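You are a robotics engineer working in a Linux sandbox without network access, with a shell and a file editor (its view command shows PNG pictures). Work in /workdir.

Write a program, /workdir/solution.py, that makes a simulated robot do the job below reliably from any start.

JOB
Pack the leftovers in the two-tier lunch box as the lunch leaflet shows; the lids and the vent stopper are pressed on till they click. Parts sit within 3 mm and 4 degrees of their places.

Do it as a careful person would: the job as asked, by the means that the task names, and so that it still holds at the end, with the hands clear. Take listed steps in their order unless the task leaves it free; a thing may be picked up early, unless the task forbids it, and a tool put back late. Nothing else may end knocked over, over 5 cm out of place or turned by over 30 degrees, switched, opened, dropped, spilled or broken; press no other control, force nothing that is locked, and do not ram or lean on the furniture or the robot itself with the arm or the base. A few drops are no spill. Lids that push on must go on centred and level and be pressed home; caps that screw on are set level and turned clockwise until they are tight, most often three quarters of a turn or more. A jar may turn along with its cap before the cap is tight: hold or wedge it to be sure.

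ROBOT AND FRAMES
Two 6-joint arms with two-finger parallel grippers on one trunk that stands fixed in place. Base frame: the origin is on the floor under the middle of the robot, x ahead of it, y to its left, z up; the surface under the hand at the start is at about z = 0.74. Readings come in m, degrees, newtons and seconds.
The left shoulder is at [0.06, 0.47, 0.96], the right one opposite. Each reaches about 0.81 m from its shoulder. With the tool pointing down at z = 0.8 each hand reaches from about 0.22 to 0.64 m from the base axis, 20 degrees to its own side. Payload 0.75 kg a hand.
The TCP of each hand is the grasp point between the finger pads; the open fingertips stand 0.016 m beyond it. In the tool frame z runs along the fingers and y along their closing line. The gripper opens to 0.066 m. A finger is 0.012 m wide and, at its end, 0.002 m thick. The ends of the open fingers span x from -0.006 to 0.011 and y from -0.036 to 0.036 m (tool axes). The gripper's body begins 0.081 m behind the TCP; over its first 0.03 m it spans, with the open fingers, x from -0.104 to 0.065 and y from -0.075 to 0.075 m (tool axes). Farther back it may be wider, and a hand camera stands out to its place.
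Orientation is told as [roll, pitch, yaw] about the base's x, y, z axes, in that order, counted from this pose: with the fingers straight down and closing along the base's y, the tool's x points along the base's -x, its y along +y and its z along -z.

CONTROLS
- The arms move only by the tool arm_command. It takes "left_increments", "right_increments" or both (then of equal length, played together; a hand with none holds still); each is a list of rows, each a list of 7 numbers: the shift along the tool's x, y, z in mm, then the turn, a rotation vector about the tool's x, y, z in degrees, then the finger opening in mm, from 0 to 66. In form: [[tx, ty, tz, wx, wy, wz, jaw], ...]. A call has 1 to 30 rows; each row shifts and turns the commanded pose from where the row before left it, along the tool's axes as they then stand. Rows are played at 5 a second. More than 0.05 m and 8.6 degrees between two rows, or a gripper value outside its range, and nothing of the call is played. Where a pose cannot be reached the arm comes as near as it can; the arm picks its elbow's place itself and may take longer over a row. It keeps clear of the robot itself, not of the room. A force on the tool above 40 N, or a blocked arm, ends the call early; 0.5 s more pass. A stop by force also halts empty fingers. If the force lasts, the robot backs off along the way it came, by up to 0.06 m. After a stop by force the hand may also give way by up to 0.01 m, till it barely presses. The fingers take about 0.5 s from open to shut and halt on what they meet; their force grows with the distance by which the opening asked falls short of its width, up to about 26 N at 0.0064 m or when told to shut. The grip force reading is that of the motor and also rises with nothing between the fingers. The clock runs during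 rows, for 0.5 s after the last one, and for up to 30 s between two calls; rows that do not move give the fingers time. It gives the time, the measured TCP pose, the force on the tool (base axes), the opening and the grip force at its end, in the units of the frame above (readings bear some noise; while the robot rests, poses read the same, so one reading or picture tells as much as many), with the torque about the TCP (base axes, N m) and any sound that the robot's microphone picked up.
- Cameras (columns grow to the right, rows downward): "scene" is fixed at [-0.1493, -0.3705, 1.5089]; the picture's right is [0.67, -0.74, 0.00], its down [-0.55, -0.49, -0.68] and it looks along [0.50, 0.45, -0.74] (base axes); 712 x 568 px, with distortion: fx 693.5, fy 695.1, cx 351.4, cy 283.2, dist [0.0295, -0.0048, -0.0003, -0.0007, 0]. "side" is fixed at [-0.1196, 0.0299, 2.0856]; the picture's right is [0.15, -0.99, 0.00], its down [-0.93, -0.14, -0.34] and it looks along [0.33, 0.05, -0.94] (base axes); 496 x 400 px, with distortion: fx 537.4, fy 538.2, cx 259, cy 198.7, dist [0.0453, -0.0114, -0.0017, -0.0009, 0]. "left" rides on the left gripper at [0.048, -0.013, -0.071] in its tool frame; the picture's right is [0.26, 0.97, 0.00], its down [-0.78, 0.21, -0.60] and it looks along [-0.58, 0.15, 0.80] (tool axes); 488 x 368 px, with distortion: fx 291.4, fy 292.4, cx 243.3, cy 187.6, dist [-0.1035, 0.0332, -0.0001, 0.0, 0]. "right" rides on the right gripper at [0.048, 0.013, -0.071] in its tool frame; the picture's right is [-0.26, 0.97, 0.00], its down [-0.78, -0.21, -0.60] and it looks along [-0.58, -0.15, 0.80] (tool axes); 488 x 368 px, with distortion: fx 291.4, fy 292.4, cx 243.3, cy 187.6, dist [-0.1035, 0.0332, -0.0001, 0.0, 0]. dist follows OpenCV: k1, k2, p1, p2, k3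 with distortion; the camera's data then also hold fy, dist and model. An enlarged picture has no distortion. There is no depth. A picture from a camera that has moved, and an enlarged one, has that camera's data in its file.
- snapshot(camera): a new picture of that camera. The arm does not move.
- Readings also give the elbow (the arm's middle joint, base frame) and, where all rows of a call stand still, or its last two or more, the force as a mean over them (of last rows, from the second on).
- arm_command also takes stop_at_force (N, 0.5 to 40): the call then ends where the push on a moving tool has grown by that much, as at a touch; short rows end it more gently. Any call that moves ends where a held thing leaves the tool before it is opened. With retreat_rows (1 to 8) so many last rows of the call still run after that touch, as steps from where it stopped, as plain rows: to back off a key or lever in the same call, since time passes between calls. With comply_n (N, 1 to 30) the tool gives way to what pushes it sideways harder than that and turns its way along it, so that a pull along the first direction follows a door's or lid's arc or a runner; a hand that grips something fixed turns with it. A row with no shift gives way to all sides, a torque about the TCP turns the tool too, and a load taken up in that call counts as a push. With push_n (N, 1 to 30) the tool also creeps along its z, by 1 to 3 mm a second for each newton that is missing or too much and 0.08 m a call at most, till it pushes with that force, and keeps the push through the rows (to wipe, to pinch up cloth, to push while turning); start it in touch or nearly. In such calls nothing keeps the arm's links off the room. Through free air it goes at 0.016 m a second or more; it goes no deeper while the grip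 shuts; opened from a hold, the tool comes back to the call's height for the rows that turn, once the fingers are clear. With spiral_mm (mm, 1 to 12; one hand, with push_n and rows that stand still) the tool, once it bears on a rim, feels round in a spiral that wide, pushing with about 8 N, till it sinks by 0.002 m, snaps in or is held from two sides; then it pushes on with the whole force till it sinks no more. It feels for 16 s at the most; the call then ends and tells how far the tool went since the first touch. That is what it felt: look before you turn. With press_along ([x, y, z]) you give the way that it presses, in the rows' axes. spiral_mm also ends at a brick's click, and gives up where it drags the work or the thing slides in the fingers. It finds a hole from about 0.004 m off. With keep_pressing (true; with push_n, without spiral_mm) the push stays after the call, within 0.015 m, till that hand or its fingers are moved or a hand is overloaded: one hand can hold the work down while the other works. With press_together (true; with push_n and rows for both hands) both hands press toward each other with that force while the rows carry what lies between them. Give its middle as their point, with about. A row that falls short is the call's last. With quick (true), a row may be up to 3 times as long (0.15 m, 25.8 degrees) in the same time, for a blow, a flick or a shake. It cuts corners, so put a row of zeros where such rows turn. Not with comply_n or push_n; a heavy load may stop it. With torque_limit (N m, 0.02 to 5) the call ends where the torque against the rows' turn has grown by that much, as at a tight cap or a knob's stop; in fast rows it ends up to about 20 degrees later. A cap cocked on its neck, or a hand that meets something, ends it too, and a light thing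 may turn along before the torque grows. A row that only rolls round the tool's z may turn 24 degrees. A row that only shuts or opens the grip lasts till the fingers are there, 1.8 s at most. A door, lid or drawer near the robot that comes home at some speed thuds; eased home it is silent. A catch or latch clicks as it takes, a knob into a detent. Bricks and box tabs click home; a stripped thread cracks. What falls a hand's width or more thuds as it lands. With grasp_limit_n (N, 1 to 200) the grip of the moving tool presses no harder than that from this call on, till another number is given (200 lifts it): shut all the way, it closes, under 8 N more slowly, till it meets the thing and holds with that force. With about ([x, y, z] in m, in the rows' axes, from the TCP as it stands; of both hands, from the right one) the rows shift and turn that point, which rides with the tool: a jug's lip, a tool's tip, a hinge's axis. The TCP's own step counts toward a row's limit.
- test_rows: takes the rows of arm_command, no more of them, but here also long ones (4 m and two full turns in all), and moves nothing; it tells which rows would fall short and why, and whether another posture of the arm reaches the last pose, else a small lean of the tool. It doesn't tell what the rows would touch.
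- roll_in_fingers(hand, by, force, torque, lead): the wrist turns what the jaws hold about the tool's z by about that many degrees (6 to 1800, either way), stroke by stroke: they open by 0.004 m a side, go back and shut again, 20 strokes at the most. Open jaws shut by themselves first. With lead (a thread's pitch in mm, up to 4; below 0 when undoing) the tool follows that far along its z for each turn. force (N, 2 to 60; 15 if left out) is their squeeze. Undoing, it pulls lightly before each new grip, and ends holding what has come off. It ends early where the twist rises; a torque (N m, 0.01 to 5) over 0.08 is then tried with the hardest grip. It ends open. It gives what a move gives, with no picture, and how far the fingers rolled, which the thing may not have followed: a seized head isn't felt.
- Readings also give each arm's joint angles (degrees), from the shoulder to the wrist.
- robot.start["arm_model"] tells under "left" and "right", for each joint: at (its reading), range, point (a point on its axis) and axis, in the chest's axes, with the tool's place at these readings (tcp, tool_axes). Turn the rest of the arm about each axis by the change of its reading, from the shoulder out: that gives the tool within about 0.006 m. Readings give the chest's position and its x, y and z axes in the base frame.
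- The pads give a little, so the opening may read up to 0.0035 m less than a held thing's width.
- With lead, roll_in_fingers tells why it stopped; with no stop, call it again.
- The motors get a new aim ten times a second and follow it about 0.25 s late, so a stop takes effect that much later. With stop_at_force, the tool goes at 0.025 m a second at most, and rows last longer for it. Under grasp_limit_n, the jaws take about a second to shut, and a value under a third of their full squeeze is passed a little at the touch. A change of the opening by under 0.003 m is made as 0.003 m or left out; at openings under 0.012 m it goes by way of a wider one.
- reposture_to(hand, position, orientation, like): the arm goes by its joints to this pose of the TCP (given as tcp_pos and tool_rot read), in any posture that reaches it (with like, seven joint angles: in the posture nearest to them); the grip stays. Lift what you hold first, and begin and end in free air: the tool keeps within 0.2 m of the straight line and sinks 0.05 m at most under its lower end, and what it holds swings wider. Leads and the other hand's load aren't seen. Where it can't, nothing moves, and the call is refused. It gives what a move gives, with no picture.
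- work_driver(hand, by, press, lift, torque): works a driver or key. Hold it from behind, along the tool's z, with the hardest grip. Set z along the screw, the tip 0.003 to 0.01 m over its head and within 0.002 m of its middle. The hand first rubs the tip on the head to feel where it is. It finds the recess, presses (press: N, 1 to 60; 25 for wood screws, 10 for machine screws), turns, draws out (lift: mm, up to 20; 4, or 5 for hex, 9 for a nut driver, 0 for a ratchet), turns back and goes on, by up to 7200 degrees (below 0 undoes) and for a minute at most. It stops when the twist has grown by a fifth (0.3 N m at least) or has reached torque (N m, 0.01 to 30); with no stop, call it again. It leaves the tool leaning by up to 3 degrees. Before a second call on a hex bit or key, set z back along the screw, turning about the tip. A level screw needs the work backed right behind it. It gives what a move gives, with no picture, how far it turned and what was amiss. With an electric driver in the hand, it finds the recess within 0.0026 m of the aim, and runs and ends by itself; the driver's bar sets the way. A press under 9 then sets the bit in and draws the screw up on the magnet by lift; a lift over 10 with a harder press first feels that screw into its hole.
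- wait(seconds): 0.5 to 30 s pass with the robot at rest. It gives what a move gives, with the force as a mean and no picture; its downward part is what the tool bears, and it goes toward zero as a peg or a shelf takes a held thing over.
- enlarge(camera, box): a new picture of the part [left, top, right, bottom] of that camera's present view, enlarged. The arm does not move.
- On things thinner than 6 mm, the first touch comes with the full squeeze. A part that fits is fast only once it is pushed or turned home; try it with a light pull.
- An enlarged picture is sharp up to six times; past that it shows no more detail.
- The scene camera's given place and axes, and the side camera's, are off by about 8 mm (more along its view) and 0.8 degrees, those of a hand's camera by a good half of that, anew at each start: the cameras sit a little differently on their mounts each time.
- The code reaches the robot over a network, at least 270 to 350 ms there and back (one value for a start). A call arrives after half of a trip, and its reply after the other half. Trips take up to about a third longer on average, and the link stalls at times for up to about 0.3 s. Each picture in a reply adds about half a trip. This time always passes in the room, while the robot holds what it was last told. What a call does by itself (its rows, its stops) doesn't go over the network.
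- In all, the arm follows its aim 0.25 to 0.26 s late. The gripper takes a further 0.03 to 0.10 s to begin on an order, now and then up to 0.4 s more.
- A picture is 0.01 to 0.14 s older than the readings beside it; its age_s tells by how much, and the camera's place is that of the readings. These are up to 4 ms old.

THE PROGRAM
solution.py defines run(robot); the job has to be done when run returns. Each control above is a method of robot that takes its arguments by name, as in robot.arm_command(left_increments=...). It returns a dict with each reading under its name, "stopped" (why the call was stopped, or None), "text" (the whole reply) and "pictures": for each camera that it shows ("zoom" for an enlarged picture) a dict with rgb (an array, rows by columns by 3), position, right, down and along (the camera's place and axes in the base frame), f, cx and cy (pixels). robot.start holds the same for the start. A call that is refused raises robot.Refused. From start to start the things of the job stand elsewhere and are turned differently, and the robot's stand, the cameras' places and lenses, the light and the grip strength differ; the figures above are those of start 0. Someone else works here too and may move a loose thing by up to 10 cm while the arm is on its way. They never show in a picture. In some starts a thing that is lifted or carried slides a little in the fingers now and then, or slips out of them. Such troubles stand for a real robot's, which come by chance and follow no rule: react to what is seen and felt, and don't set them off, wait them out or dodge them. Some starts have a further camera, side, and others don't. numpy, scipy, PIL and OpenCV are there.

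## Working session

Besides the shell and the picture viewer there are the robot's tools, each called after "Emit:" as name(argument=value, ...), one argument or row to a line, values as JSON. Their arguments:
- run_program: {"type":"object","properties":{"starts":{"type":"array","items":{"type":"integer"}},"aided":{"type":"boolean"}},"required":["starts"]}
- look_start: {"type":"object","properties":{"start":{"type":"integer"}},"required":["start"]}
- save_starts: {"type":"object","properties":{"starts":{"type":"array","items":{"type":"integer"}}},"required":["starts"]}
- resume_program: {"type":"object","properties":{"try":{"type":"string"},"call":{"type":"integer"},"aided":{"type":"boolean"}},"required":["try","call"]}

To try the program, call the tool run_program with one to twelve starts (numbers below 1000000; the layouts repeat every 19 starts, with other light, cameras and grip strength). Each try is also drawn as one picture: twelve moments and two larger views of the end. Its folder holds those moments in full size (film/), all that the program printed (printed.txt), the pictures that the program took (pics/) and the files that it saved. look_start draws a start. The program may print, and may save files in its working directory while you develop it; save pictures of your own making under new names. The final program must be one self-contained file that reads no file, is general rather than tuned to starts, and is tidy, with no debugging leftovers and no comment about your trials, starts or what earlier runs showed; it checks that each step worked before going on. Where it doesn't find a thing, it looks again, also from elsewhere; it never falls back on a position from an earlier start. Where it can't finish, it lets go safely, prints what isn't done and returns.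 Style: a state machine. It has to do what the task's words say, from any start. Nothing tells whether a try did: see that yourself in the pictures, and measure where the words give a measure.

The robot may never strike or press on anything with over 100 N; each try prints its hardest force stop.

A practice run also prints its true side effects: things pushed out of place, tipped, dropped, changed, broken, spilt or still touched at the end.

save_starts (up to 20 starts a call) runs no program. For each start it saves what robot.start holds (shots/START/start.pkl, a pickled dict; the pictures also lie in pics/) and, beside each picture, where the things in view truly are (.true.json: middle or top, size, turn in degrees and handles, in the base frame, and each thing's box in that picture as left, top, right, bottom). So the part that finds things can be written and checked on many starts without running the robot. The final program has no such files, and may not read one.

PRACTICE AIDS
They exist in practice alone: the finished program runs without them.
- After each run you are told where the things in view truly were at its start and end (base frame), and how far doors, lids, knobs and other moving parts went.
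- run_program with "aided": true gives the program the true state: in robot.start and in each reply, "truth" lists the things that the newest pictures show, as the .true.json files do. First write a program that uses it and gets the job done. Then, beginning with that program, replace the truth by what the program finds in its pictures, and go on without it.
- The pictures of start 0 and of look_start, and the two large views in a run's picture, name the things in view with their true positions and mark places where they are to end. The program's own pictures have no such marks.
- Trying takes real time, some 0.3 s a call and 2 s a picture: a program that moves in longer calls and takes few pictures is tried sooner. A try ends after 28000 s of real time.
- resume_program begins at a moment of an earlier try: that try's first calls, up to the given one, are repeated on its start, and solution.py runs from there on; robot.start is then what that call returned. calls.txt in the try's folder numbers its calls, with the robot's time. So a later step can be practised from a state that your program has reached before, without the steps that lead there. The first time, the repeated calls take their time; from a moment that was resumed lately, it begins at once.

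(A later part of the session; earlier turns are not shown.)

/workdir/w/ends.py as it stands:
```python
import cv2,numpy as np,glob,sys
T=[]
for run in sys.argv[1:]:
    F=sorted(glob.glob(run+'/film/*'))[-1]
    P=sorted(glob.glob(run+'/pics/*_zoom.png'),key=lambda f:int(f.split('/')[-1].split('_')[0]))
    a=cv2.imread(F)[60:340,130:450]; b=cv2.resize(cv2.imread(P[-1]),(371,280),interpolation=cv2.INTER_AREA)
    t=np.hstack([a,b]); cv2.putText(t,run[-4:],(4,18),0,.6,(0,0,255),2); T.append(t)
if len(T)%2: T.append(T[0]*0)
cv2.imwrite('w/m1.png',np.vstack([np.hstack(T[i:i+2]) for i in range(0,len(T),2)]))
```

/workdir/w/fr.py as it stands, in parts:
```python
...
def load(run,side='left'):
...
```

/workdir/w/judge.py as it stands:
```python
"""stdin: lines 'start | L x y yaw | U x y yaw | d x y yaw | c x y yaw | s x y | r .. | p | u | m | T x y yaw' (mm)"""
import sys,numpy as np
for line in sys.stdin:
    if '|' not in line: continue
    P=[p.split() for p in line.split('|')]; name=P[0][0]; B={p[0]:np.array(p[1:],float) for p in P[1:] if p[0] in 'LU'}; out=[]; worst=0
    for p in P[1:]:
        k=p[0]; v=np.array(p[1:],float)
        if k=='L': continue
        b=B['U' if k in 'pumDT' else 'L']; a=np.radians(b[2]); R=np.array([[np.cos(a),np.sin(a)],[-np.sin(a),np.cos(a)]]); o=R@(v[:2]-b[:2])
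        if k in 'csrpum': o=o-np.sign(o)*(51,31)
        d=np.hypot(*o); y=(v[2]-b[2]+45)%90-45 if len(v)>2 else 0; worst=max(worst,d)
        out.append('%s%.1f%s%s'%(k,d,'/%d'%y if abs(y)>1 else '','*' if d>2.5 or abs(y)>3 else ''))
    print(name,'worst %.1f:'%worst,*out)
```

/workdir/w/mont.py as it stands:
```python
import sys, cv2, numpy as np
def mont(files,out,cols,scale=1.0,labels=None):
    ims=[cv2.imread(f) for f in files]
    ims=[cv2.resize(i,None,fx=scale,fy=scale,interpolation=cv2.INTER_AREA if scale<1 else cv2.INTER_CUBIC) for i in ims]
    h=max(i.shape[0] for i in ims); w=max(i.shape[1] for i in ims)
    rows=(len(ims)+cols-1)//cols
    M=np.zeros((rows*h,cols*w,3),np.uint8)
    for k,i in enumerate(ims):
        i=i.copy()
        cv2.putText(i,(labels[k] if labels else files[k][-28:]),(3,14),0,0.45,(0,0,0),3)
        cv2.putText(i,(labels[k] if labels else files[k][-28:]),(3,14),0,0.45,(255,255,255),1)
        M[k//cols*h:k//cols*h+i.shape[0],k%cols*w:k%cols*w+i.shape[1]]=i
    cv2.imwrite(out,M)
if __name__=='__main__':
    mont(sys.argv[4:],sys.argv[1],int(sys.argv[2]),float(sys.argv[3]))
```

Emit:
run_program(
  starts=[1056,1057,1058,1059,1060,1061,1062,1063,1064,1065],
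)

```text
start 1056: the program ran to its end; ended at 2800 s after 1377 calls; force stops 0; side effects: none; picture: runs/041_start1056/film.png
truly, at the start (base frame, m): lower lunch box tier middle [0.473, 0.084, 0.767], turned -96.0 degrees; upper lunch box tier middle [0.526, 0.32, 0.771], turned -90.0 degrees; divider middle [0.37, 0.463, 0.762], turned -90.0 degrees; leftover chicken piece middle [0.333, -0.105, 0.755], turned -95.0 degrees; leftover spinach clump middle [0.406, -0.088, 0.752], turned -90.0 degrees; rice ball middle [0.406, -0.222, 0.76], turned -90.0 degrees; sauce pot middle [0.462, -0.081, 0.757], turned -33.0 degrees; fluted cup middle [0.637, -0.203, 0.751], turned 77.0 degrees; small plum middle [0.563, -0.234, 0.759], turned -90.0 degrees; divider middle [0.526, 0.463, 0.762], turned -90.0 degrees; leftover chicken piece middle [0.333, -0.21, 0.755], turned -85.0 degrees; leftover spinach clump middle [0.406, -0.156, 0.752], turned -10.0 degrees; rice ball middle [0.406, -0.292, 0.76], turned -10.0 degrees; sauce pot middle [0.484, -0.156, 0.757], turned -90.0 degrees; fluted cup middle [0.563, -0.164, 0.755], turned -90.0 degrees; small plum middle [0.569, -0.318, 0.759], turned -134.0 degrees
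truly, at the end (base frame, m): lower lunch box tier middle [0.473, 0.085, 0.767], turned -95.0 degrees; upper lunch box tier middle [0.473, 0.085, 0.815], turned -95.0 degrees; divider middle [0.473, 0.086, 0.816], turned -95.0 degrees; leftover chicken piece middle [0.508, 0.133, 0.755], turned -96.0 degrees; leftover spinach clump middle [0.508, 0.133, 0.774], turned -37.0 degrees; rice ball middle [0.498, 0.032, 0.76], turned -36.0 degrees; sauce pot middle [0.509, 0.134, 0.811], turned 22.0 degrees; fluted cup middle [0.438, 0.037, 0.809], turned 148.0 degrees; small plum middle [0.502, 0.031, 0.817], turned -57.0 degrees; divider middle [0.472, 0.085, 0.762], turned -95.0 degrees; leftover chicken piece middle [0.446, 0.138, 0.755], turned -96.0 degrees; leftover spinach clump middle [0.446, 0.137, 0.774], turned -163.0 degrees; rice ball middle [0.437, 0.037, 0.76], turned 53.0 degrees; sauce pot middle [0.447, 0.138, 0.811], turned -8.0 degrees; fluted cup middle [0.5, 0.031, 0.809], turned -31.0 degrees; small plum middle [0.438, 0.037, 0.817], turned 11.0 degrees
The lunch box is packed.

start 1057: the program ran to its end; ended at 1799 s after 869 calls; force stops 0; side effects: none; picture: runs/041_start1057/film.png
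truly, at the start (base frame, m): lower lunch box tier middle [0.387, 0.004, 0.767], turned 174.0 degrees; upper lunch box tier middle [0.426, 0.27, 0.771], turned -90.0 degrees; divider middle [0.27, 0.413, 0.762], turned -90.0 degrees; leftover chicken piece middle [0.233, -0.155, 0.755], turned -95.0 degrees; leftover spinach clump middle [0.306, -0.138, 0.752], turned -90.0 degrees; rice ball middle [0.306, -0.272, 0.76], turned -90.0 degrees; sauce pot middle [0.384, -0.138, 0.757], turned -90.0 degrees; fluted cup middle [0.561, -0.263, 0.751], turned -179.0 degrees; small plum middle [0.463, -0.284, 0.759], turned -90.0 degrees; divider middle [0.426, 0.413, 0.762], turned -90.0 degrees; leftover chicken piece middle [0.233, -0.26, 0.755], turned -85.0 degrees; leftover spinach clump middle [0.306, -0.206, 0.752], turned -10.0 degrees; rice ball middle [0.306, -0.342, 0.76], turned -10.0 degrees; sauce pot middle [0.384, -0.206, 0.757], turned -90.0 degrees; fluted cup middle [0.463, -0.214, 0.755], turned -90.0 degrees; small plum middle [0.463, -0.346, 0.759], turned -90.0 degrees
truly, at the end (base frame, m): lower lunch box tier middle [0.385, 0.008, 0.767], turned 175.0 degrees; upper lunch box tier middle [0.385, 0.008, 0.815], turned -5.0 degrees; divider middle [0.385, 0.007, 0.816], turned -5.0 degrees; leftover chicken piece middle [0.331, -0.019, 0.755], turned -6.0 degrees; leftover spinach clump middle [0.33, -0.02, 0.774], turned -152.0 degrees; rice ball middle [0.433, -0.027, 0.76], turned -36.0 degrees; sauce pot middle [0.331, -0.018, 0.811], turned -63.0 degrees; fluted cup middle [0.44, 0.034, 0.809], turned -151.0 degrees; small plum middle [0.434, -0.028, 0.817], turned -55.0 degrees; divider middle [0.385, 0.007, 0.762], turned 175.0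 degrees; leftover chicken piece middle [0.336, 0.043, 0.755], turned -4.0 degrees; leftover spinach clump middle [0.336, 0.043, 0.774], turned -76.0 degrees; rice ball middle [0.439, 0.034, 0.76], turned 1.0 degrees; sauce pot middle [0.336, 0.044, 0.811], turned -79.0 degrees; fluted cup middle [0.435, -0.028, 0.809], turned -58.0 degrees; small plum middle [0.44, 0.035, 0.817], turned -45.0 degrees
The lunch box is packed.

start 1058: the program ran to its end; ended at 3152 s after 1772 calls; force stops 0; side effects: none; picture: runs/041_start1058/film.png
truly, at the start (base frame, m): lower lunch box tier middle [0.362, 0.131, 0.767], turned 89.0 degrees; upper lunch box tier middle [0.426, 0.37, 0.771], turned -90.0 degrees; divider middle [0.27, 0.513, 0.762], turned -90.0 degrees; leftover chicken piece middle [0.233, -0.055, 0.755], turned -95.0 degrees; leftover spinach clump middle [0.306, -0.038, 0.752], turned -90.0 degrees; rice ball middle [0.306, -0.172, 0.76], turned -90.0 degrees; sauce pot middle [0.384, -0.038, 0.757], turned -90.0 degrees; fluted cup middle [0.463, -0.04, 0.755], turned -90.0 degrees; small plum middle [0.463, -0.184, 0.759], turned -90.0 degrees; divider middle [0.426, 0.513, 0.762], turned -90.0 degrees; leftover chicken piece middle [0.233, -0.16, 0.755], turned -85.0 degrees; leftover spinach clump middle [0.299, -0.117, 0.752], turned 5.0 degrees; rice ball middle [0.306, -0.242, 0.76], turned -10.0 degrees; sauce pot middle [0.384, -0.106, 0.757], turned -90.0 degrees; fluted cup middle [0.571, -0.104, 0.751], turned 145.0 degrees; small plum middle [0.463, -0.246, 0.759], turned -90.0 degrees
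truly, at the end (base frame, m): lower lunch box tier middle [0.361, 0.133, 0.767], turned 90.0 degrees; upper lunch box tier middle [0.361, 0.134, 0.815], turned -90.0 degrees; divider middle [0.361, 0.134, 0.816], turned -90.0 degrees; leftover chicken piece middle [0.392, 0.184, 0.755], turned -91.0 degrees; leftover spinach clump middle [0.392, 0.183, 0.774], turned -61.0 degrees; rice ball middle [0.392, 0.083, 0.76], turned 30.0 degrees; sauce pot middle [0.392, 0.185, 0.811], turned 59.0 degrees; fluted cup middle [0.392, 0.083, 0.809], turned -167.0 degrees; divider middle [0.361, 0.133, 0.762], turned -90.0 degrees; leftover chicken piece middle [0.331, 0.185, 0.755], turned -89.0 degrees; leftover spinach clump middle [0.332, 0.185, 0.774], turned -73.0 degrees; rice ball middle [0.33, 0.082, 0.76], turned 118.0 degrees; sauce pot middle [0.33, 0.186, 0.811], turned -75.0 degrees; fluted cup middle [0.33, 0.084, 0.809], turned 64.0 degrees; lunch box lid middle [0.361, 0.134, 0.854], turned -90.0 degrees; vent stopper middle [0.361, 0.134, 0.875], turned -103.0 degrees
The lunch box is packed.

start 1059: the program ran to its end; ended at 2518 s after 1311 calls; force stops 0; side effects: none; picture: runs/041_start1059/film.png
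truly, at the start (base frame, m): lower lunch box tier middle [0.363, -0.001, 0.767], turned 174.0 degrees; upper lunch box tier middle [0.426, 0.27, 0.771], turned -90.0 degrees; divider middle [0.27, 0.413, 0.762], turned -90.0 degrees; leftover chicken piece middle [0.233, -0.155, 0.755], turned -95.0 degrees; leftover spinach clump middle [0.333, -0.142, 0.752], turned 95.0 degrees; rice ball middle [0.294, -0.261, 0.76], turned -2.0 degrees; sauce pot middle [0.394, -0.138, 0.757], turned -100.0 degrees; fluted cup middle [0.463, -0.14, 0.755], turned -90.0 degrees; small plum middle [0.441, -0.291, 0.759], turned 51.0 degrees; divider middle [0.426, 0.413, 0.762], turned -90.0 degrees; leftover chicken piece middle [0.233, -0.26, 0.755], turned -85.0 degrees; leftover spinach clump middle [0.306, -0.206, 0.752], turned -10.0 degrees; rice ball middle [0.311, -0.331, 0.76], turned 156.0 degrees; sauce pot middle [0.384, -0.206, 0.757], turned -90.0 degrees; fluted cup middle [0.567, -0.289, 0.751], turned 38.0 degrees; small plum middle [0.439, -0.344, 0.759], turned 11.0 degrees
truly, at the end (base frame, m): lower lunch box tier middle [0.363, 0.002, 0.767], turned 173.0 degrees; upper lunch box tier middle [0.363, 0.002, 0.815], turned -7.0 degrees; divider middle [0.363, 0.001, 0.816], turned 173.0 degrees; leftover chicken piece middle [0.315, 0.038, 0.755], turned -6.0 degrees; leftover spinach clump middle [0.314, 0.039, 0.774], turned 111.0 degrees; rice ball middle [0.415, 0.027, 0.76], turned 67.0 degrees; sauce pot middle [0.315, 0.038, 0.811], turned -77.0 degrees; fluted cup middle [0.418, 0.027, 0.809], turned -71.0 degrees; small plum middle [0.418, 0.028, 0.817], turned 86.0 degrees; divider middle [0.362, 0.002, 0.762], turned 173.0 degrees;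 leftover chicken piece middle [0.308, -0.023, 0.755], turned -8.0 degrees; leftover spinach clump middle [0.306, -0.023, 0.774], turned -171.0 degrees; rice ball middle [0.408, -0.035, 0.76], turned -152.0 degrees; sauce pot middle [0.309, -0.023, 0.811], turned -57.0 degrees; fluted cup middle [0.411, -0.035, 0.809], turned 89.0 degrees; small plum middle [0.41, -0.034, 0.817], turned 130.0 degrees
The lunch box is packed.

start 1060: the program ran to its end; ended at 2337 s after 1133 calls; force stops 0; side effects: none; picture: runs/041_start1060/film.png
truly, at the start (base frame, m): lower lunch box tier middle [0.323, 0.037, 0.767], turned -86.0 degrees; upper lunch box tier middle [0.426, 0.27, 0.771], turned -90.0 degrees; divider middle [0.27, 0.413, 0.762], turned -90.0 degrees; leftover chicken piece middle [0.233, -0.155, 0.755], turned -95.0 degrees; leftover spinach clump middle [0.306, -0.138, 0.752], turned -90.0 degrees; rice ball middle [0.306, -0.272, 0.76], turned -90.0 degrees; sauce pot middle [0.384, -0.138, 0.757], turned -90.0 degrees; fluted cup middle [0.463, -0.14, 0.755], turned -90.0 degrees; small plum middle [0.463, -0.284, 0.759], turned -90.0 degrees; divider middle [0.426, 0.413, 0.762], turned -90.0 degrees; leftover chicken piece middle [0.233, -0.26, 0.755], turned -85.0 degrees; leftover spinach clump middle [0.322, -0.19, 0.752], turned -38.0 degrees; rice ball middle [0.319, -0.359, 0.76], turned 59.0 degrees; sauce pot middle [0.384, -0.206, 0.757], turned -90.0 degrees; fluted cup middle [0.463, -0.214, 0.755], turned -90.0 degrees; small plum middle [0.463, -0.346, 0.759], turned -90.0 degrees
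truly, at the end (base frame, m): lower lunch box tier middle [0.323, 0.038, 0.767], turned -86.0 degrees; upper lunch box tier middle [0.323, 0.038, 0.815], turned -86.0 degrees; divider middle [0.323, 0.038, 0.762], turned -85.0 degrees; leftover chicken piece middle [0.35, 0.091, 0.755], turned -85.0 degrees; leftover spinach clump middle [0.35, 0.09, 0.774], turned -40.0 degrees; rice ball middle [0.358, -0.011, 0.76], turned -125.0 degrees; sauce pot middle [0.349, 0.092, 0.811], turned -82.0 degrees; fluted cup middle [0.358, -0.011, 0.809], turned -125.0 degrees; small plum middle [0.358, -0.011, 0.817], turned 80.0 degrees; divider middle [0.322, 0.038, 0.816], turned -85.0 degrees; leftover chicken piece middle [0.289, 0.086, 0.755], turned -87.0 degrees; leftover spinach clump middle [0.29, 0.087, 0.774], turned -37.0 degrees; rice ball middle [0.296, -0.015, 0.76], turned 60.0 degrees; sauce pot middle [0.288, 0.087, 0.811], turned 63.0 degrees; fluted cup middle [0.296, -0.016, 0.809], turned -110.0 degrees; small plum middle [0.295, -0.016, 0.817], turned -38.0 degrees
The lunch box is packed.

start 1061: the program ran to its end; ended at 2183 s after 1137 calls; force stops 0; side effects: none; picture: runs/041_start1061/film.png
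truly, at the start (base frame, m): lower lunch box tier middle [0.428, 0.175, 0.767], turned -160.0 degrees; upper lunch box tier middle [0.476, 0.42, 0.771], turned -90.0 degrees; divider middle [0.32, 0.563, 0.762], turned -90.0 degrees; leftover chicken piece middle [0.283, -0.005, 0.755], turned -95.0 degrees; leftover spinach clump middle [0.356, 0.012, 0.752], turned -90.0 degrees; rice ball middle [0.356, -0.122, 0.76], turned -90.0 degrees; sauce pot middle [0.413, 0.011, 0.757], turned 39.0 degrees; fluted cup middle [0.61, -0.102, 0.751], turned 4.0 degrees; small plum middle [0.513, -0.134, 0.759], turned -90.0 degrees; divider middle [0.476, 0.563, 0.762], turned -90.0 degrees; leftover chicken piece middle [0.283, -0.11, 0.755], turned -85.0 degrees; leftover spinach clump middle [0.356, -0.056, 0.752], turned -10.0 degrees; rice ball middle [0.353, -0.208, 0.76], turned -151.0 degrees; sauce pot middle [0.434, -0.056, 0.757], turned -90.0 degrees; fluted cup middle [0.5, -0.05, 0.755], turned -90.0 degrees; small plum middle [0.521, -0.213, 0.759], turned -123.0 degrees
truly, at the end (base frame, m): lower lunch box tier middle [0.427, 0.177, 0.767], turned -160.0 degrees; upper lunch box tier middle [0.426, 0.177, 0.815], turned 20.0 degrees; divider middle [0.426, 0.178, 0.816], turned -160.0 degrees; leftover chicken piece middle [0.389, 0.13, 0.755], turned 20.0 degrees; leftover spinach clump middle [0.39, 0.13, 0.774], turned 91.0 degrees; rice ball middle [0.485, 0.166, 0.76], turned -69.0 degrees; sauce pot middle [0.389, 0.13, 0.811], turned 69.0 degrees; fluted cup middle [0.463, 0.224, 0.809], turned 27.0 degrees; small plum middle [0.485, 0.166, 0.817], turned -110.0 degrees; divider middle [0.426, 0.177, 0.762], turned -160.0 degrees; leftover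 chicken piece middle [0.367, 0.188, 0.755], turned 19.0 degrees; leftover spinach clump middle [0.367, 0.189, 0.774], turned 115.0 degrees; rice ball middle [0.464, 0.224, 0.76], turned -127.0 degrees; sauce pot middle [0.368, 0.19, 0.811], turned -98.0 degrees; fluted cup middle [0.485, 0.166, 0.809], turned -77.0 degrees; small plum middle [0.464, 0.224, 0.817], turned -37.0 degrees
The lunch box is packed.

start 1062: the program ran to its end; ended at 2670 s after 1470 calls; force stops 0; side effects: none; picture: runs/041_start1062/film.png
truly, at the start (base frame, m): lower lunch box tier middle [0.391, 0.123, 0.767], turned 84.0 degrees; upper lunch box tier middle [0.426, 0.37, 0.771], turned -90.0 degrees; divider middle [0.288, 0.501, 0.762], turned -85.0 degrees; leftover chicken piece middle [0.233, -0.055, 0.755], turned -95.0 degrees; leftover spinach clump middle [0.32, -0.035, 0.752], turned -3.0 degrees; rice ball middle [0.306, -0.172, 0.76], turned -90.0 degrees; sauce pot middle [0.384, -0.038, 0.757], turned -90.0 degrees; fluted cup middle [0.463, -0.04, 0.755], turned -90.0 degrees; small plum middle [0.463, -0.184, 0.759], turned -90.0 degrees; divider middle [0.426, 0.513, 0.762], turned -90.0 degrees; leftover chicken piece middle [0.233, -0.16, 0.755], turned -85.0 degrees; leftover spinach clump middle [0.306, -0.106, 0.752], turned -10.0 degrees; rice ball middle [0.306, -0.242, 0.76], turned -10.0 degrees; sauce pot middle [0.384, -0.106, 0.757], turned -90.0 degrees; fluted cup middle [0.554, -0.136, 0.751], turned -48.0 degrees; small plum middle [0.463, -0.246, 0.759], turned -90.0 degrees
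truly, at the end (base frame, m): lower lunch box tier middle [0.391, 0.123, 0.767], turned 84.0 degrees; upper lunch box tier middle [0.39, 0.124, 0.815], turned -96.0 degrees; divider middle [0.39, 0.124, 0.816], turned -96.0 degrees; leftover chicken piece middle [0.426, 0.171, 0.755], turned -96.0 degrees; leftover spinach clump middle [0.427, 0.173, 0.774], turned 13.0 degrees; rice ball middle [0.416, 0.069, 0.76], turned -37.0 degrees; sauce pot middle [0.426, 0.172, 0.811], turned -84.0 degrees; fluted cup middle [0.416, 0.07, 0.809], turned 180.0 degrees; small plum middle [0.415, 0.069, 0.817], turned -7.0 degrees; divider middle [0.39, 0.124, 0.762], turned -96.0 degrees; leftover chicken piece middle [0.364, 0.177, 0.755], turned -97.0 degrees; leftover spinach clump middle [0.365, 0.177, 0.774], turned -108.0 degrees; rice ball middle [0.354, 0.077, 0.76], turned 40.0 degrees; sauce pot middle [0.363, 0.177, 0.811], turned -120.0 degrees; fluted cup middle [0.354, 0.075, 0.809], turned -128.0 degrees; small plum middle [0.354, 0.075, 0.817], turned -72.0 degrees
The lunch box is packed.

start 1063: the program ran to its end; ended at 2314 s after 1140 calls; force stops 0; side effects: none; picture: runs/041_start1063/film.png
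truly, at the start (base frame, m): lower lunch box tier middle [0.329, 0.049, 0.767], turned 5.0 degrees; upper lunch box tier middle [0.476, 0.27, 0.771], turned -90.0 degrees; divider middle [0.32, 0.413, 0.762], turned -90.0 degrees; leftover chicken piece middle [0.273, -0.149, 0.755], turned -97.0 degrees; leftover spinach clump middle [0.347, -0.135, 0.752], turned -92.0 degrees; rice ball middle [0.343, -0.269, 0.76], turned -92.0 degrees; sauce pot middle [0.424, -0.115, 0.757], turned -68.0 degrees; fluted cup middle [0.499, -0.197, 0.755], turned 23.0 degrees; small plum middle [0.499, -0.285, 0.759], turned -92.0 degrees; divider middle [0.476, 0.413, 0.762], turned -90.0 degrees; leftover chicken piece middle [0.27, -0.254, 0.755], turned -87.0 degrees; leftover spinach clump middle [0.33, -0.207, 0.752], turned 75.0 degrees; rice ball middle [0.341, -0.338, 0.76], turned -12.0 degrees; sauce pot middle [0.423, -0.205, 0.757], turned -92.0 degrees; fluted cup middle [0.611, -0.311, 0.751], turned -142.0 degrees; small plum middle [0.497, -0.347, 0.759], turned -92.0 degrees
truly, at the end (base frame, m): lower lunch box tier middle [0.332, 0.056, 0.767], turned 6.0 degrees; upper lunch box tier middle [0.332, 0.056, 0.815], turned 6.0 degrees; divider middle [0.331, 0.055, 0.762], turned -174.0 degrees; leftover chicken piece middle [0.284, 0.021, 0.755], turned 7.0 degrees; leftover spinach clump middle [0.284, 0.02, 0.774], turned -111.0 degrees; rice ball middle [0.386, 0.03, 0.76], turned -40.0 degrees; sauce pot middle [0.285, 0.021, 0.811], turned 9.0 degrees; fluted cup middle [0.386, 0.031, 0.809], turned 72.0 degrees; small plum middle [0.387, 0.03, 0.817], turned -65.0 degrees; divider middle [0.333, 0.056, 0.816], turned -174.0 degrees; leftover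 chicken piece middle [0.276, 0.083, 0.755], turned 6.0 degrees; leftover spinach clump middle [0.276, 0.083, 0.774], turned 22.0 degrees; rice ball middle [0.378, 0.092, 0.76], turned 12.0 degrees; sauce pot middle [0.278, 0.083, 0.811], turned -67.0 degrees; fluted cup middle [0.379, 0.093, 0.809], turned -129.0 degrees; small plum middle [0.38, 0.094, 0.817], turned -28.0 degrees
The lunch box is packed.

start 1064: the program ran to its end; ended at 2338 s after 1295 calls; force stops 0; side effects: none; picture: runs/041_start1064/film.png
truly, at the start (base frame, m): lower lunch box tier middle [0.365, 0.129, 0.767], turned -92.0 degrees; upper lunch box tier middle [0.426, 0.37, 0.771], turned -90.0 degrees; divider middle [0.27, 0.513, 0.762], turned -90.0 degrees; leftover chicken piece middle [0.233, -0.055, 0.755], turned -95.0 degrees; leftover spinach clump middle [0.306, -0.038, 0.752], turned -90.0 degrees; rice ball middle [0.306, -0.172, 0.76], turned -90.0 degrees; sauce pot middle [0.384, -0.038, 0.757], turned -90.0 degrees; fluted cup middle [0.463, -0.04, 0.755], turned -90.0 degrees; small plum middle [0.446, -0.179, 0.759], turned 1.0 degrees; divider middle [0.426, 0.513, 0.762], turned -90.0 degrees; leftover chicken piece middle [0.233, -0.16, 0.755], turned -85.0 degrees; leftover spinach clump middle [0.306, -0.106, 0.752], turned -10.0 degrees; rice ball middle [0.294, -0.26, 0.76], turned 44.0 degrees; sauce pot middle [0.384, -0.106, 0.757], turned -90.0 degrees; fluted cup middle [0.565, -0.13, 0.751], turned -6.0 degrees; small plum middle [0.463, -0.246, 0.759], turned -90.0 degrees
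truly, at the end (base frame, m): lower lunch box tier middle [0.365, 0.129, 0.767], turned -92.0 degrees; upper lunch box tier middle [0.364, 0.129, 0.815], turned -92.0 degrees; divider middle [0.364, 0.129, 0.816], turned -92.0 degrees; leftover chicken piece middle [0.397, 0.179, 0.755], turned -92.0 degrees; leftover spinach clump middle [0.397, 0.179, 0.774], turned -83.0 degrees; rice ball middle [0.394, 0.078, 0.76], turned -17.0 degrees; sauce pot middle [0.396, 0.179, 0.811], turned -54.0 degrees; fluted cup middle [0.395, 0.077, 0.809], turned -162.0 degrees; small plum middle [0.394, 0.077, 0.817], turned 30.0 degrees; divider middle [0.364, 0.129, 0.762], turned -92.0 degrees; leftover chicken piece middle [0.335, 0.182, 0.755], turned -91.0 degrees; leftover spinach clump middle [0.336, 0.181, 0.774], turned -73.0 degrees; rice ball middle [0.331, 0.08, 0.76], turned 109.0 degrees; sauce pot middle [0.334, 0.181, 0.811], turned -49.0 degrees; fluted cup middle [0.332, 0.079, 0.809], turned -58.0 degrees; small plum middle [0.332, 0.079, 0.817], turned -64.0 degrees
The lunch box is packed.

start 1065: the program ran to its end; ended at 2710 s after 1389 calls; force stops 0; side effects: none; picture: runs/041_start1065/film.png
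truly, at the start (base frame, m): lower lunch box tier middle [0.351, 0.081, 0.767], turned -90.0 degrees; upper lunch box tier middle [0.426, 0.32, 0.771], turned -90.0 degrees; divider middle [0.27, 0.463, 0.762], turned -90.0 degrees; leftover chicken piece middle [0.223, -0.1, 0.755], turned -95.0 degrees; leftover spinach clump middle [0.296, -0.084, 0.752], turned -90.0 degrees; rice ball middle [0.295, -0.218, 0.76], turned -90.0 degrees; sauce pot middle [0.374, -0.084, 0.757], turned -90.0 degrees; fluted cup middle [0.453, -0.087, 0.755], turned -90.0 degrees; small plum middle [0.452, -0.239, 0.759], turned -33.0 degrees; divider middle [0.426, 0.463, 0.762], turned -90.0 degrees; leftover chicken piece middle [0.222, -0.205, 0.755], turned -85.0 degrees; leftover spinach clump middle [0.295, -0.152, 0.752], turned -10.0 degrees; rice ball middle [0.295, -0.288, 0.76], turned -10.0 degrees; sauce pot middle [0.361, -0.145, 0.757], turned -118.0 degrees; fluted cup middle [0.6, -0.223, 0.751], turned 20.0 degrees; small plum middle [0.432, -0.299, 0.759], turned 57.0 degrees
truly, at the end (base frame, m): lower lunch box tier middle [0.352, 0.079, 0.767], turned -90.0 degrees; upper lunch box tier middle [0.352, 0.08, 0.815], turned -90.0 degrees; divider middle [0.352, 0.08, 0.816], turned -90.0 degrees; leftover chicken piece middle [0.383, 0.131, 0.755], turned -90.0 degrees; leftover spinach clump middle [0.384, 0.131, 0.774], turned -29.0 degrees; rice ball middle [0.383, 0.03, 0.76], turned -114.0 degrees; sauce pot middle [0.383, 0.131, 0.811], turned -90.0 degrees; fluted cup middle [0.383, 0.028, 0.809], turned 139.0 degrees; small plum middle [0.384, 0.028, 0.817], turned -146.0 degrees; divider middle [0.352, 0.08, 0.762], turned -89.0 degrees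; leftover chicken piece middle [0.32, 0.13, 0.755], turned -90.0 degrees; leftover spinach clump middle [0.322, 0.13, 0.774], turned -37.0 degrees; rice ball middle [0.322, 0.028, 0.76], turned -50.0 degrees; sauce pot middle [0.321, 0.129, 0.811], turned -77.0 degrees; fluted cup middle [0.323, 0.027, 0.809], turned -7.0 degrees; small plum middle [0.323, 0.028, 0.817], turned 38.0 degrees
The lunch box is packed.
```

```bash
cd /workdir && cat > w/end041.txt <<'E'
1056|L 473 85 -95|U 473 85 -95|D 473 86 -95|c 508 133 -96|s 508 133|r 498 32|p 509 134|u 438 37|m 502 31|d 472 85 -95|c 446 138 -96|s 446 137|r 437 37|p 447 138|u 500 31|m 438 37
1057|L 385 8 175|U 385 8 -5|D 385 7 -5|c 331 -19 -6|s 330 -20|r 433 -27|p 331 -18|u 440 34|m 434 -28|d 385 7 175|c 336 43 -4|s 336 43|r 439 34|p 336 44|u 435 -28|m 440 35
1058|L 361 133 90|U 361 134 -90|D 361 134 -90|c 392 184 -91|s 392 183|r 392 83|p 392 185|u 392 83|d 361 133 -90|c 331 185 -89|s 332 185|r 330 82|p 330 186|u 330 84|T 361 134 -90
1059|L 363 2 173|U 363 2 -7|D 363 1 173|c 315 38 -6|s 314 39|r 415 27|p 315 38|u 418 27|m 418 28|d 362 2 173|c 308 -23 -8|s 306 -23|r 408 -35|p 309 -23|u 411 -35|m 410 -34
1060|L 323 38 -86|U 323 38 -86|d 323 38 -85|c 350 91 -85|s 350 90|r 358 -11|p 349 92|u 358 -11|m 358 -11|D 322 38 -85|c 289 86 -87|s 290 87|r 296 -15|p 288 87|u 296 -16|m 295 -16
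1061|L 427 177 -160|U 426 177 20|D 426 178 -160|c 389 130 20|s 390 130|r 485 166|p 389 130|u 463 224|m 485 166|d 426 177 -160|c 367 188 19|s 367 189|r 464 224|p 368 190|u 485 166|m 464 224
1062|L 391 123 84|U 390 124 -96|D 390 124 -96|c 426 171 -96|s 427 173|r 416 69|p 426 172|u 416 70|m 415 69|d 390 124 -96|c 364 177 -97|s 365 177|r 354 77|p 363 177|u 354 75|m 354 75
1063|L 332 56 6|U 332 56 6|d 331 55 -174|c 284 21 7|s 284 20|r 386 30|p 285 21|u 386 31|m 387 30|D 333 56 -174|c 276 83 6|s 276 83|r 378 92|p 278 83|u 379 93|m 380 94
1064|L 365 129 -92|U 364 129 -92|D 364 129 -92|c 397 179 -92|s 397 179|r 394 78|p 396 179|u 395 77|m 394 77|d 364 129 -92|c 335 182 -91|s 336 181|r 331 80|p 334 181|u 332 79|m 332 79
1065|L 352 79 -90|U 352 80 -90|D 352 80 -90|c 383 131 -90|s 384 131|r 383 30|p 383 131|u 383 28|m 384 28|d 352 80 -89|c 320 130 -90|s 322 130|r 322 28|p 321 129|u 323 27|m 323 28
E
python3 w/judge.py < w/end041.txt; python3 w/ends.py runs/041_start10{56,57,58,59,60,61,62,63,64,65}; cmp solution.py runs/041_start1056/solution.py && echo same; cat runs/041_start10*/calls.txt | awk '{$1="";$2="";$3="";print}' | sort | uniq -c | sort -rn | head
```

```text
1056 worst 2.6: U0.0 D1.0 c0.3 s0.3 r1.5 p1.1 u0.3 m2.6* d1.0 c0.8 s1.6 r0.7 p0.7 u0.7 m0.3
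1057 worst 2.2: U0.0 D1.0 c0.7 s2.2 r0.3 p0.7 u1.6 m1.1 d1.0 c1.0 s1.0 r0.7 p1.1 u2.0 m1.6
1058 worst 2.2: U1.0 D0.0 c0.0 s1.0 r1.0 p0.0 u0.0 d0.0 c1.4 s2.2 r0.0 p1.0 u1.0 T0.0
1059 worst 2.6: U0.0 D1.0 c1.5 s2.2 r2.4 p1.5 u0.7 m1.6 d1.0 c0.7 s2.6* r1.8 p0.6 u1.2 m1.0
1060 worst 1.7: U0.0 d0.0 c0.4 s1.1 r0.6 p1.7 u0.6 m0.6 D1.0 c0.9 s1.5 r0.4 p0.6 u1.0 m1.2
1061 worst 1.6: U1.0 D1.0 c0.8 s0.5 r0.9 p0.5 u0.5 m0.8 d1.0 c1.6 s1.5 r0.5 p1.4 u0.8 m0.8
1062 worst 2.5: U1.4 D0.0 c1.3 s2.5* r0.5 p0.5 u0.5 m1.2 d1.4 c1.5 s0.5 r1.7 p1.8 u1.5 m1.5
1063 worst 2.5: U0.0 d1.4 c1.3 s0.5 r0.5 p1.3 u0.5 m1.2 D1.0 c2.5* s2.5* r1.5 p1.5 u1.0 m1.9
1064 worst 1.8: U1.0 D0.0 c0.8 s0.8 r1.1 p0.8 u1.8 m0.8 d1.0 c1.2 s0.2 r1.5 p0.8 u0.8 m0.8
1065 worst 2.8: U1.0 D0.0 c1.0 s1.4 r2.0 p0.0 u1.0 m1.4 d1.0 c1.0 s1.0 r1.0 p2.0 u2.8* m2.2
same
   8775    arm_command
   2563    enlarge
   1530    test_rows
     25    reposture_to
```

View /workdir/w/m1.png

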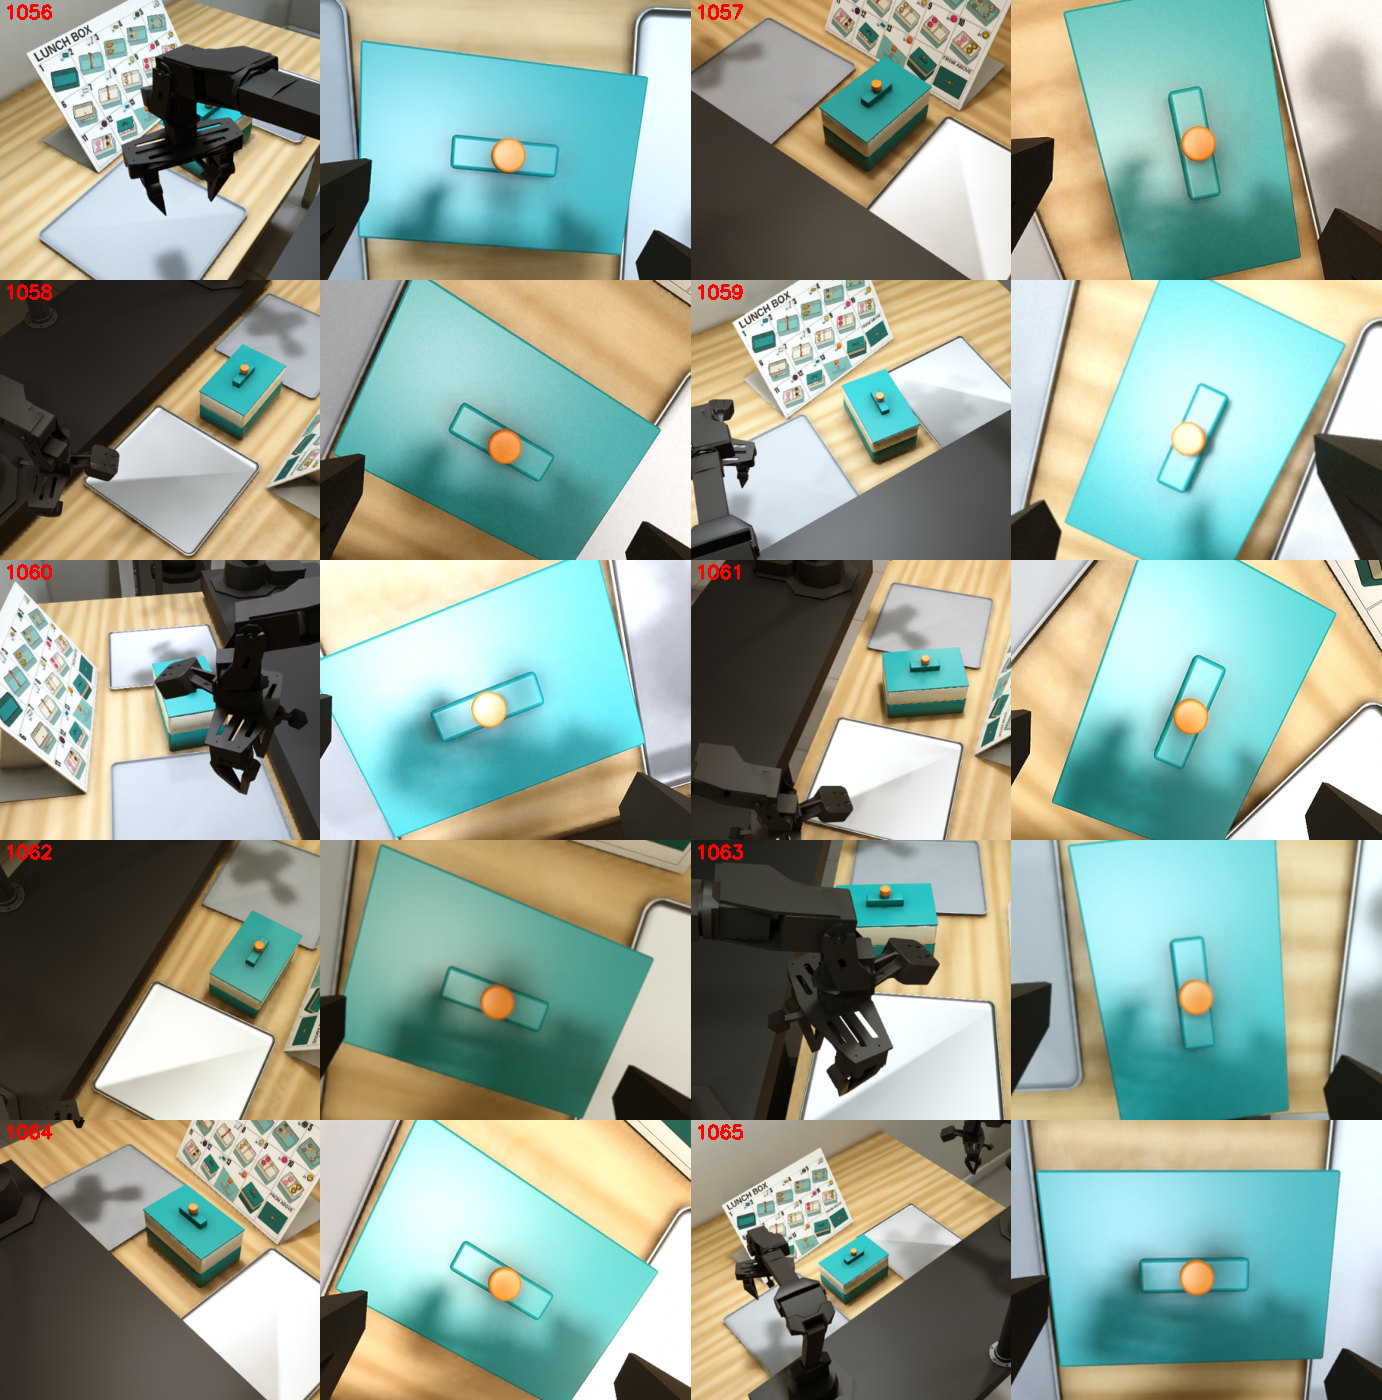

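```bash
cd /workdir && cat > w/seq.py <<'E'
import sys,glob,json,cv2,numpy as np,re
for run in sys.argv[1:]:
    E=[int(l.split()[0]) for l in open(run+'/calls.txt') if 'enlarge' in l]
    P=sorted(glob.glob(run+'/pics/*_zoom.png'),key=lambda f:int(f.split('/')[-1].split('_')[0]))
    J=[json.load(open(f[:-3]+'json')) for f in P]; I=[cv2.resize(cv2.imread(f),(122,92),interpolation=cv2.INTER_AREA).max(2) for f in P]
    M=[np.max(I[:7],0)<70,np.max(I[7:15],0)<70]; f0=J[0]['f']; s=''
    for j,i in zip(J,I):
        s+='C' if j['f']>1.5*f0 else '.' if max((i[m]<80).mean() for m in M)>.96 else 'L'
    odd=[(E[m.start()],E[m.end()-1],m.group()) for m in re.finditer(r'[^C]*C',s) if m.start()>15 and m.group() not in('....LL.C','...C','....LL...C','.......LL...C')]
    print(run[-4:],s[15:s.index('C')+1],odd)
E
python3 w/seq.py runs/041_start10{56,57,58,59,60,61,62,63,64,65}; grep -n -i -E "open\(|pickle|imread|imwrite|truth|debug|trial run|start [0-9]|earlier run" solution.py; grep -n "^import\|^from\|print(" solution.py; head -20 solution.py; wc -l solution.py
```

```text
1056 ....LL.C [(159, 216, '..LL....LL.C'), (352, 404, '..LL....LL.C'), (409, 463, '..LL....LL.C'), (468, 524, '..LL....LL.C'), (591, 649, '..LL....LL.C'), (654, 706, '..LL....LL.C'), (708, 709, '.C'), (714, 785, '..LL....LL...C'), (822, 886, '..LL....LL...C'), (891, 956, '..LL....LL.C'), (982, 1038, '..LL....LL.C'), (1286, 1374, '.....LL....LL...C')]
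1057 ....LL.C [(148, 210, '..LL....LL.C')]
1058 ....LL.C [(103, 156, '..LL....LL.C'), (184, 328, '...................LL.C'), (528, 595, '..LL....LL.C'), (638, 701, '..LL....LL.C'), (783, 843, '..LL....LL.C'), (845, 846, '.C'), (857, 915, '..LL....LL.C'), (933, 1084, '..LL....LL.............LL......LL...C'), (1138, 1211, '..LL....LL...C'), (1219, 1283, '...L....LL.C'), (1290, 1354, '..LL....LL.C'), (1368, 1427, '..LL....LL.C'), (1439, 1502, '..LL....LL.C'), (1534, 1564, '........C'), (1661, 1769, '.....LL....LL...C')]
1059 ....LL.C [(125, 186, '..LL....LL.C'), (353, 417, '..LL....LL.C'), (1227, 1309, '.....LL....LL...C')]
1060 ....LLLC [(89, 140, '...L....LLLC'), (429, 447, '..LC'), (554, 555, '.C'), (595, 656, '........LL...C'), (835, 895, '...........LL.C'), (898, 925, '........C')]
1061 ....LL.C [(144, 198, '..LL....LL.C'), (360, 417, '..LL....LL.C'), (422, 474, '..LL....LL.C'), (607, 677, '..LL....LL...C'), (682, 746, '..LL....LL...C'), (752, 813, '..LL....LL.C'), (820, 878, '..LL....LL.C'), (883, 930, '..LL....LL.C'), (956, 1009, '..LL....LL.C'), (1056, 1134, '.....LL....LL...C')]
1062 ....LL.C [(101, 158, '..LL....LL.C'), (202, 262, '..LL....LL.C'), (344, 389, '...........LL.C'), (412, 466, '..LL....LL.C'), (486, 544, '..LL....LL.C'), (622, 674, '..LL....LL.C'), (676, 677, '.C'), (694, 751, '..LL....LL.C'), (760, 829, '...L....LL...C'), (862, 928, '...L....LL...C'), (1010, 1069, '...L....LL.C'), (1079, 1137, '...L....LL.C'), (1156, 1214, '..LL....LL.C'), (1233, 1290, '..LL....LL.C'), (1364, 1467, '.....LL....LL...C')]
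1063 ....LLLLLL.C [(142, 201, '..LL....LL.C'), (399, 451, '...........LL.C'), (841, 897, '....LLLL....LL.C')]
1064 ....LL.C [(95, 152, '..LL....LL.C'), (180, 234, '..LL....LL.C'), (386, 446, '..LL....LL.C'), (464, 517, '..LL....LL.C'), (588, 641, '..LL....LL.C'), (643, 644, '.C'), (655, 707, '..LL....LL.C'), (718, 781, '..LL....LL...C'), (792, 863, '..LL....LL...C'), (872, 925, '...L....LL.C'), (935, 998, '...L....LL.C'), (1014, 1068, '..LL....LL.C'), (1079, 1134, '..LL....LL.C'), (1184, 1292, '.....LL....LL...C')]
1065 ....LL.C [(106, 167, '..LL....LL.C'), (252, 308, '..LL....LL.C'), (374, 424, '..LL....LL.C'), (491, 546, '...........LL.C'), (620, 675, '..LL....LL.C'), (678, 679, '.C'), (690, 746, '..LL....LL.C'), (751, 823, '..LL....LL...C'), (848, 914, '..LL....LL...C'), (1046, 1104, '...........LL.C')]
1105:    def in_the_open(self):
1565:        things = [thing for thing in self.scene.in_the_open() if thing.kind not in FIXTURES]
1609:            group = [member for member in self.scene.in_the_open() if member.packed]
1718:        return [thing for thing in self.scene.in_the_open() if thing.packed and thing.kind in LOOSE]
2:from contextlib import contextmanager, suppress
3:from functools import cached_property, lru_cache
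4:from itertools import product
6:import cv2
7:import numpy as np
8:from scipy import ndimage
9:from scipy.spatial.transform import Rotation
509:    def footprint(self):
2153:            print("Not done:", ", ".join(step.kind.name for step in self.todo))
2155:            print("Perhaps out of place:", ", ".join(kind.name for kind in self.doubtful))
2157:            print("The lunch box is packed.")
"""Packs the two-tier lunch box in the order of the lunch leaflet."""
from contextlib import contextmanager, suppress
from functools import cached_property, lru_cache
from itertools import product

import cv2
import numpy as np
from scipy import ndimage
from scipy.spatial.transform import Rotation

MM = 0.001
DEG = np.pi / 180
TABLE_Z = 0.74
UP = np.array([0.0, 0.0, 1.0])
TOOL_DOWN = np.diag([-1.0, 1.0, -1.0])


# ---------------------------------------------------------------- geometry

def turn(rotvec):
2161 solution.py
```

```bash
cd /workdir && cat > w/t110.py <<'E'
import sys,glob; sys.path.insert(0,'w')
from mont import mont
F=[];Lb=[]
for st,a,b in eval(sys.argv[1]):
    run='runs/041_start%d'%st
    E=[int(l.split()[0]) for l in open(run+'/calls.txt') if 'enlarge' in l]
    P=sorted(glob.glob(run+'/pics/*_zoom.png'),key=lambda f:int(f.split('/')[-1].split('_')[0]))
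    S=[(n,f) for n,f in zip(E,P) if a<=n<=b]; print(st,[n for n,f in S])
    F+=[f for n,f in S]; Lb+=['%d:%d'%(st,n) for n,f in S]
if len(sys.argv)>2: mont(F,'w/m1.png',int(sys.argv[2]),float(sys.argv[3]),Lb)
E
python3 w/t110.py "[(1058,184,328),(1058,933,1084),(1058,1534,1564),(1060,595,656),(1060,835,925),(1062,344,389),(1063,399,451),(1063,36,140),(1063,841,897),(1065,491,546),(1065,1046,1104)]"; python3 w/t110.py "[(1058,184,328),(1058,933,1084)]" 8 0.4
```

```text
1058 [184, 186, 207, 209, 211, 233, 235, 240, 242, 244, 263, 265, 281, 283, 286, 294, 296, 298, 300, 311, 313, 327, 328]
1058 [933, 935, 943, 945, 955, 957, 959, 961, 973, 975, 987, 989, 991, 993, 995, 997, 999, 1001, 1003, 1005, 1007, 1009, 1011, 1021, 1023, 1033, 1035, 1037, 1039, 1041, 1043, 1052, 1054, 1065, 1067, 1083, 1084]
1058 [1534, 1536, 1538, 1540, 1556, 1558, 1560, 1563, 1564]
1060 [595, 597, 599, 601, 610, 612, 614, 616, 624, 626, 637, 639, 655, 656]
1060 [835, 837, 839, 841, 855, 857, 859, 861, 863, 865, 867, 876, 878, 894, 895, 898, 900, 902, 904, 916, 918, 920, 924, 925]
1062 [344, 346, 348, 350, 356, 358, 360, 364, 366, 368, 370, 378, 380, 388, 389]
1063 [399, 401, 403, 405, 408, 410, 412, 414, 416, 418, 420, 427, 429, 450, 451]
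1063 [38, 40, 42, 44, 51, 53, 60, 62, 71, 73, 88, 89, 94, 96, 98, 100, 107, 109, 122, 123]
1063 [841, 843, 845, 847, 854, 856, 858, 860, 868, 870, 872, 874, 881, 883, 896, 897]
1065 [491, 493, 495, 497, 510, 512, 514, 517, 519, 521, 523, 530, 532, 545, 546]
1065 [1046, 1048, 1050, 1052, 1070, 1072, 1074, 1078, 1080, 1082, 1084, 1091, 1093, 1103, 1104]
1058 [184, 186, 207, 209, 211, 233, 235, 240, 242, 244, 263, 265, 281, 283, 286, 294, 296, 298, 300, 311, 313, 327, 328]
1058 [933, 935, 943, 945, 955, 957, 959, 961, 973, 975, 987, 989, 991, 993, 995, 997, 999, 1001, 1003, 1005, 1007, 1009, 1011, 1021, 1023, 1033, 1035, 1037, 1039, 1041, 1043, 1052, 1054, 1065, 1067, 1083, 1084]
```

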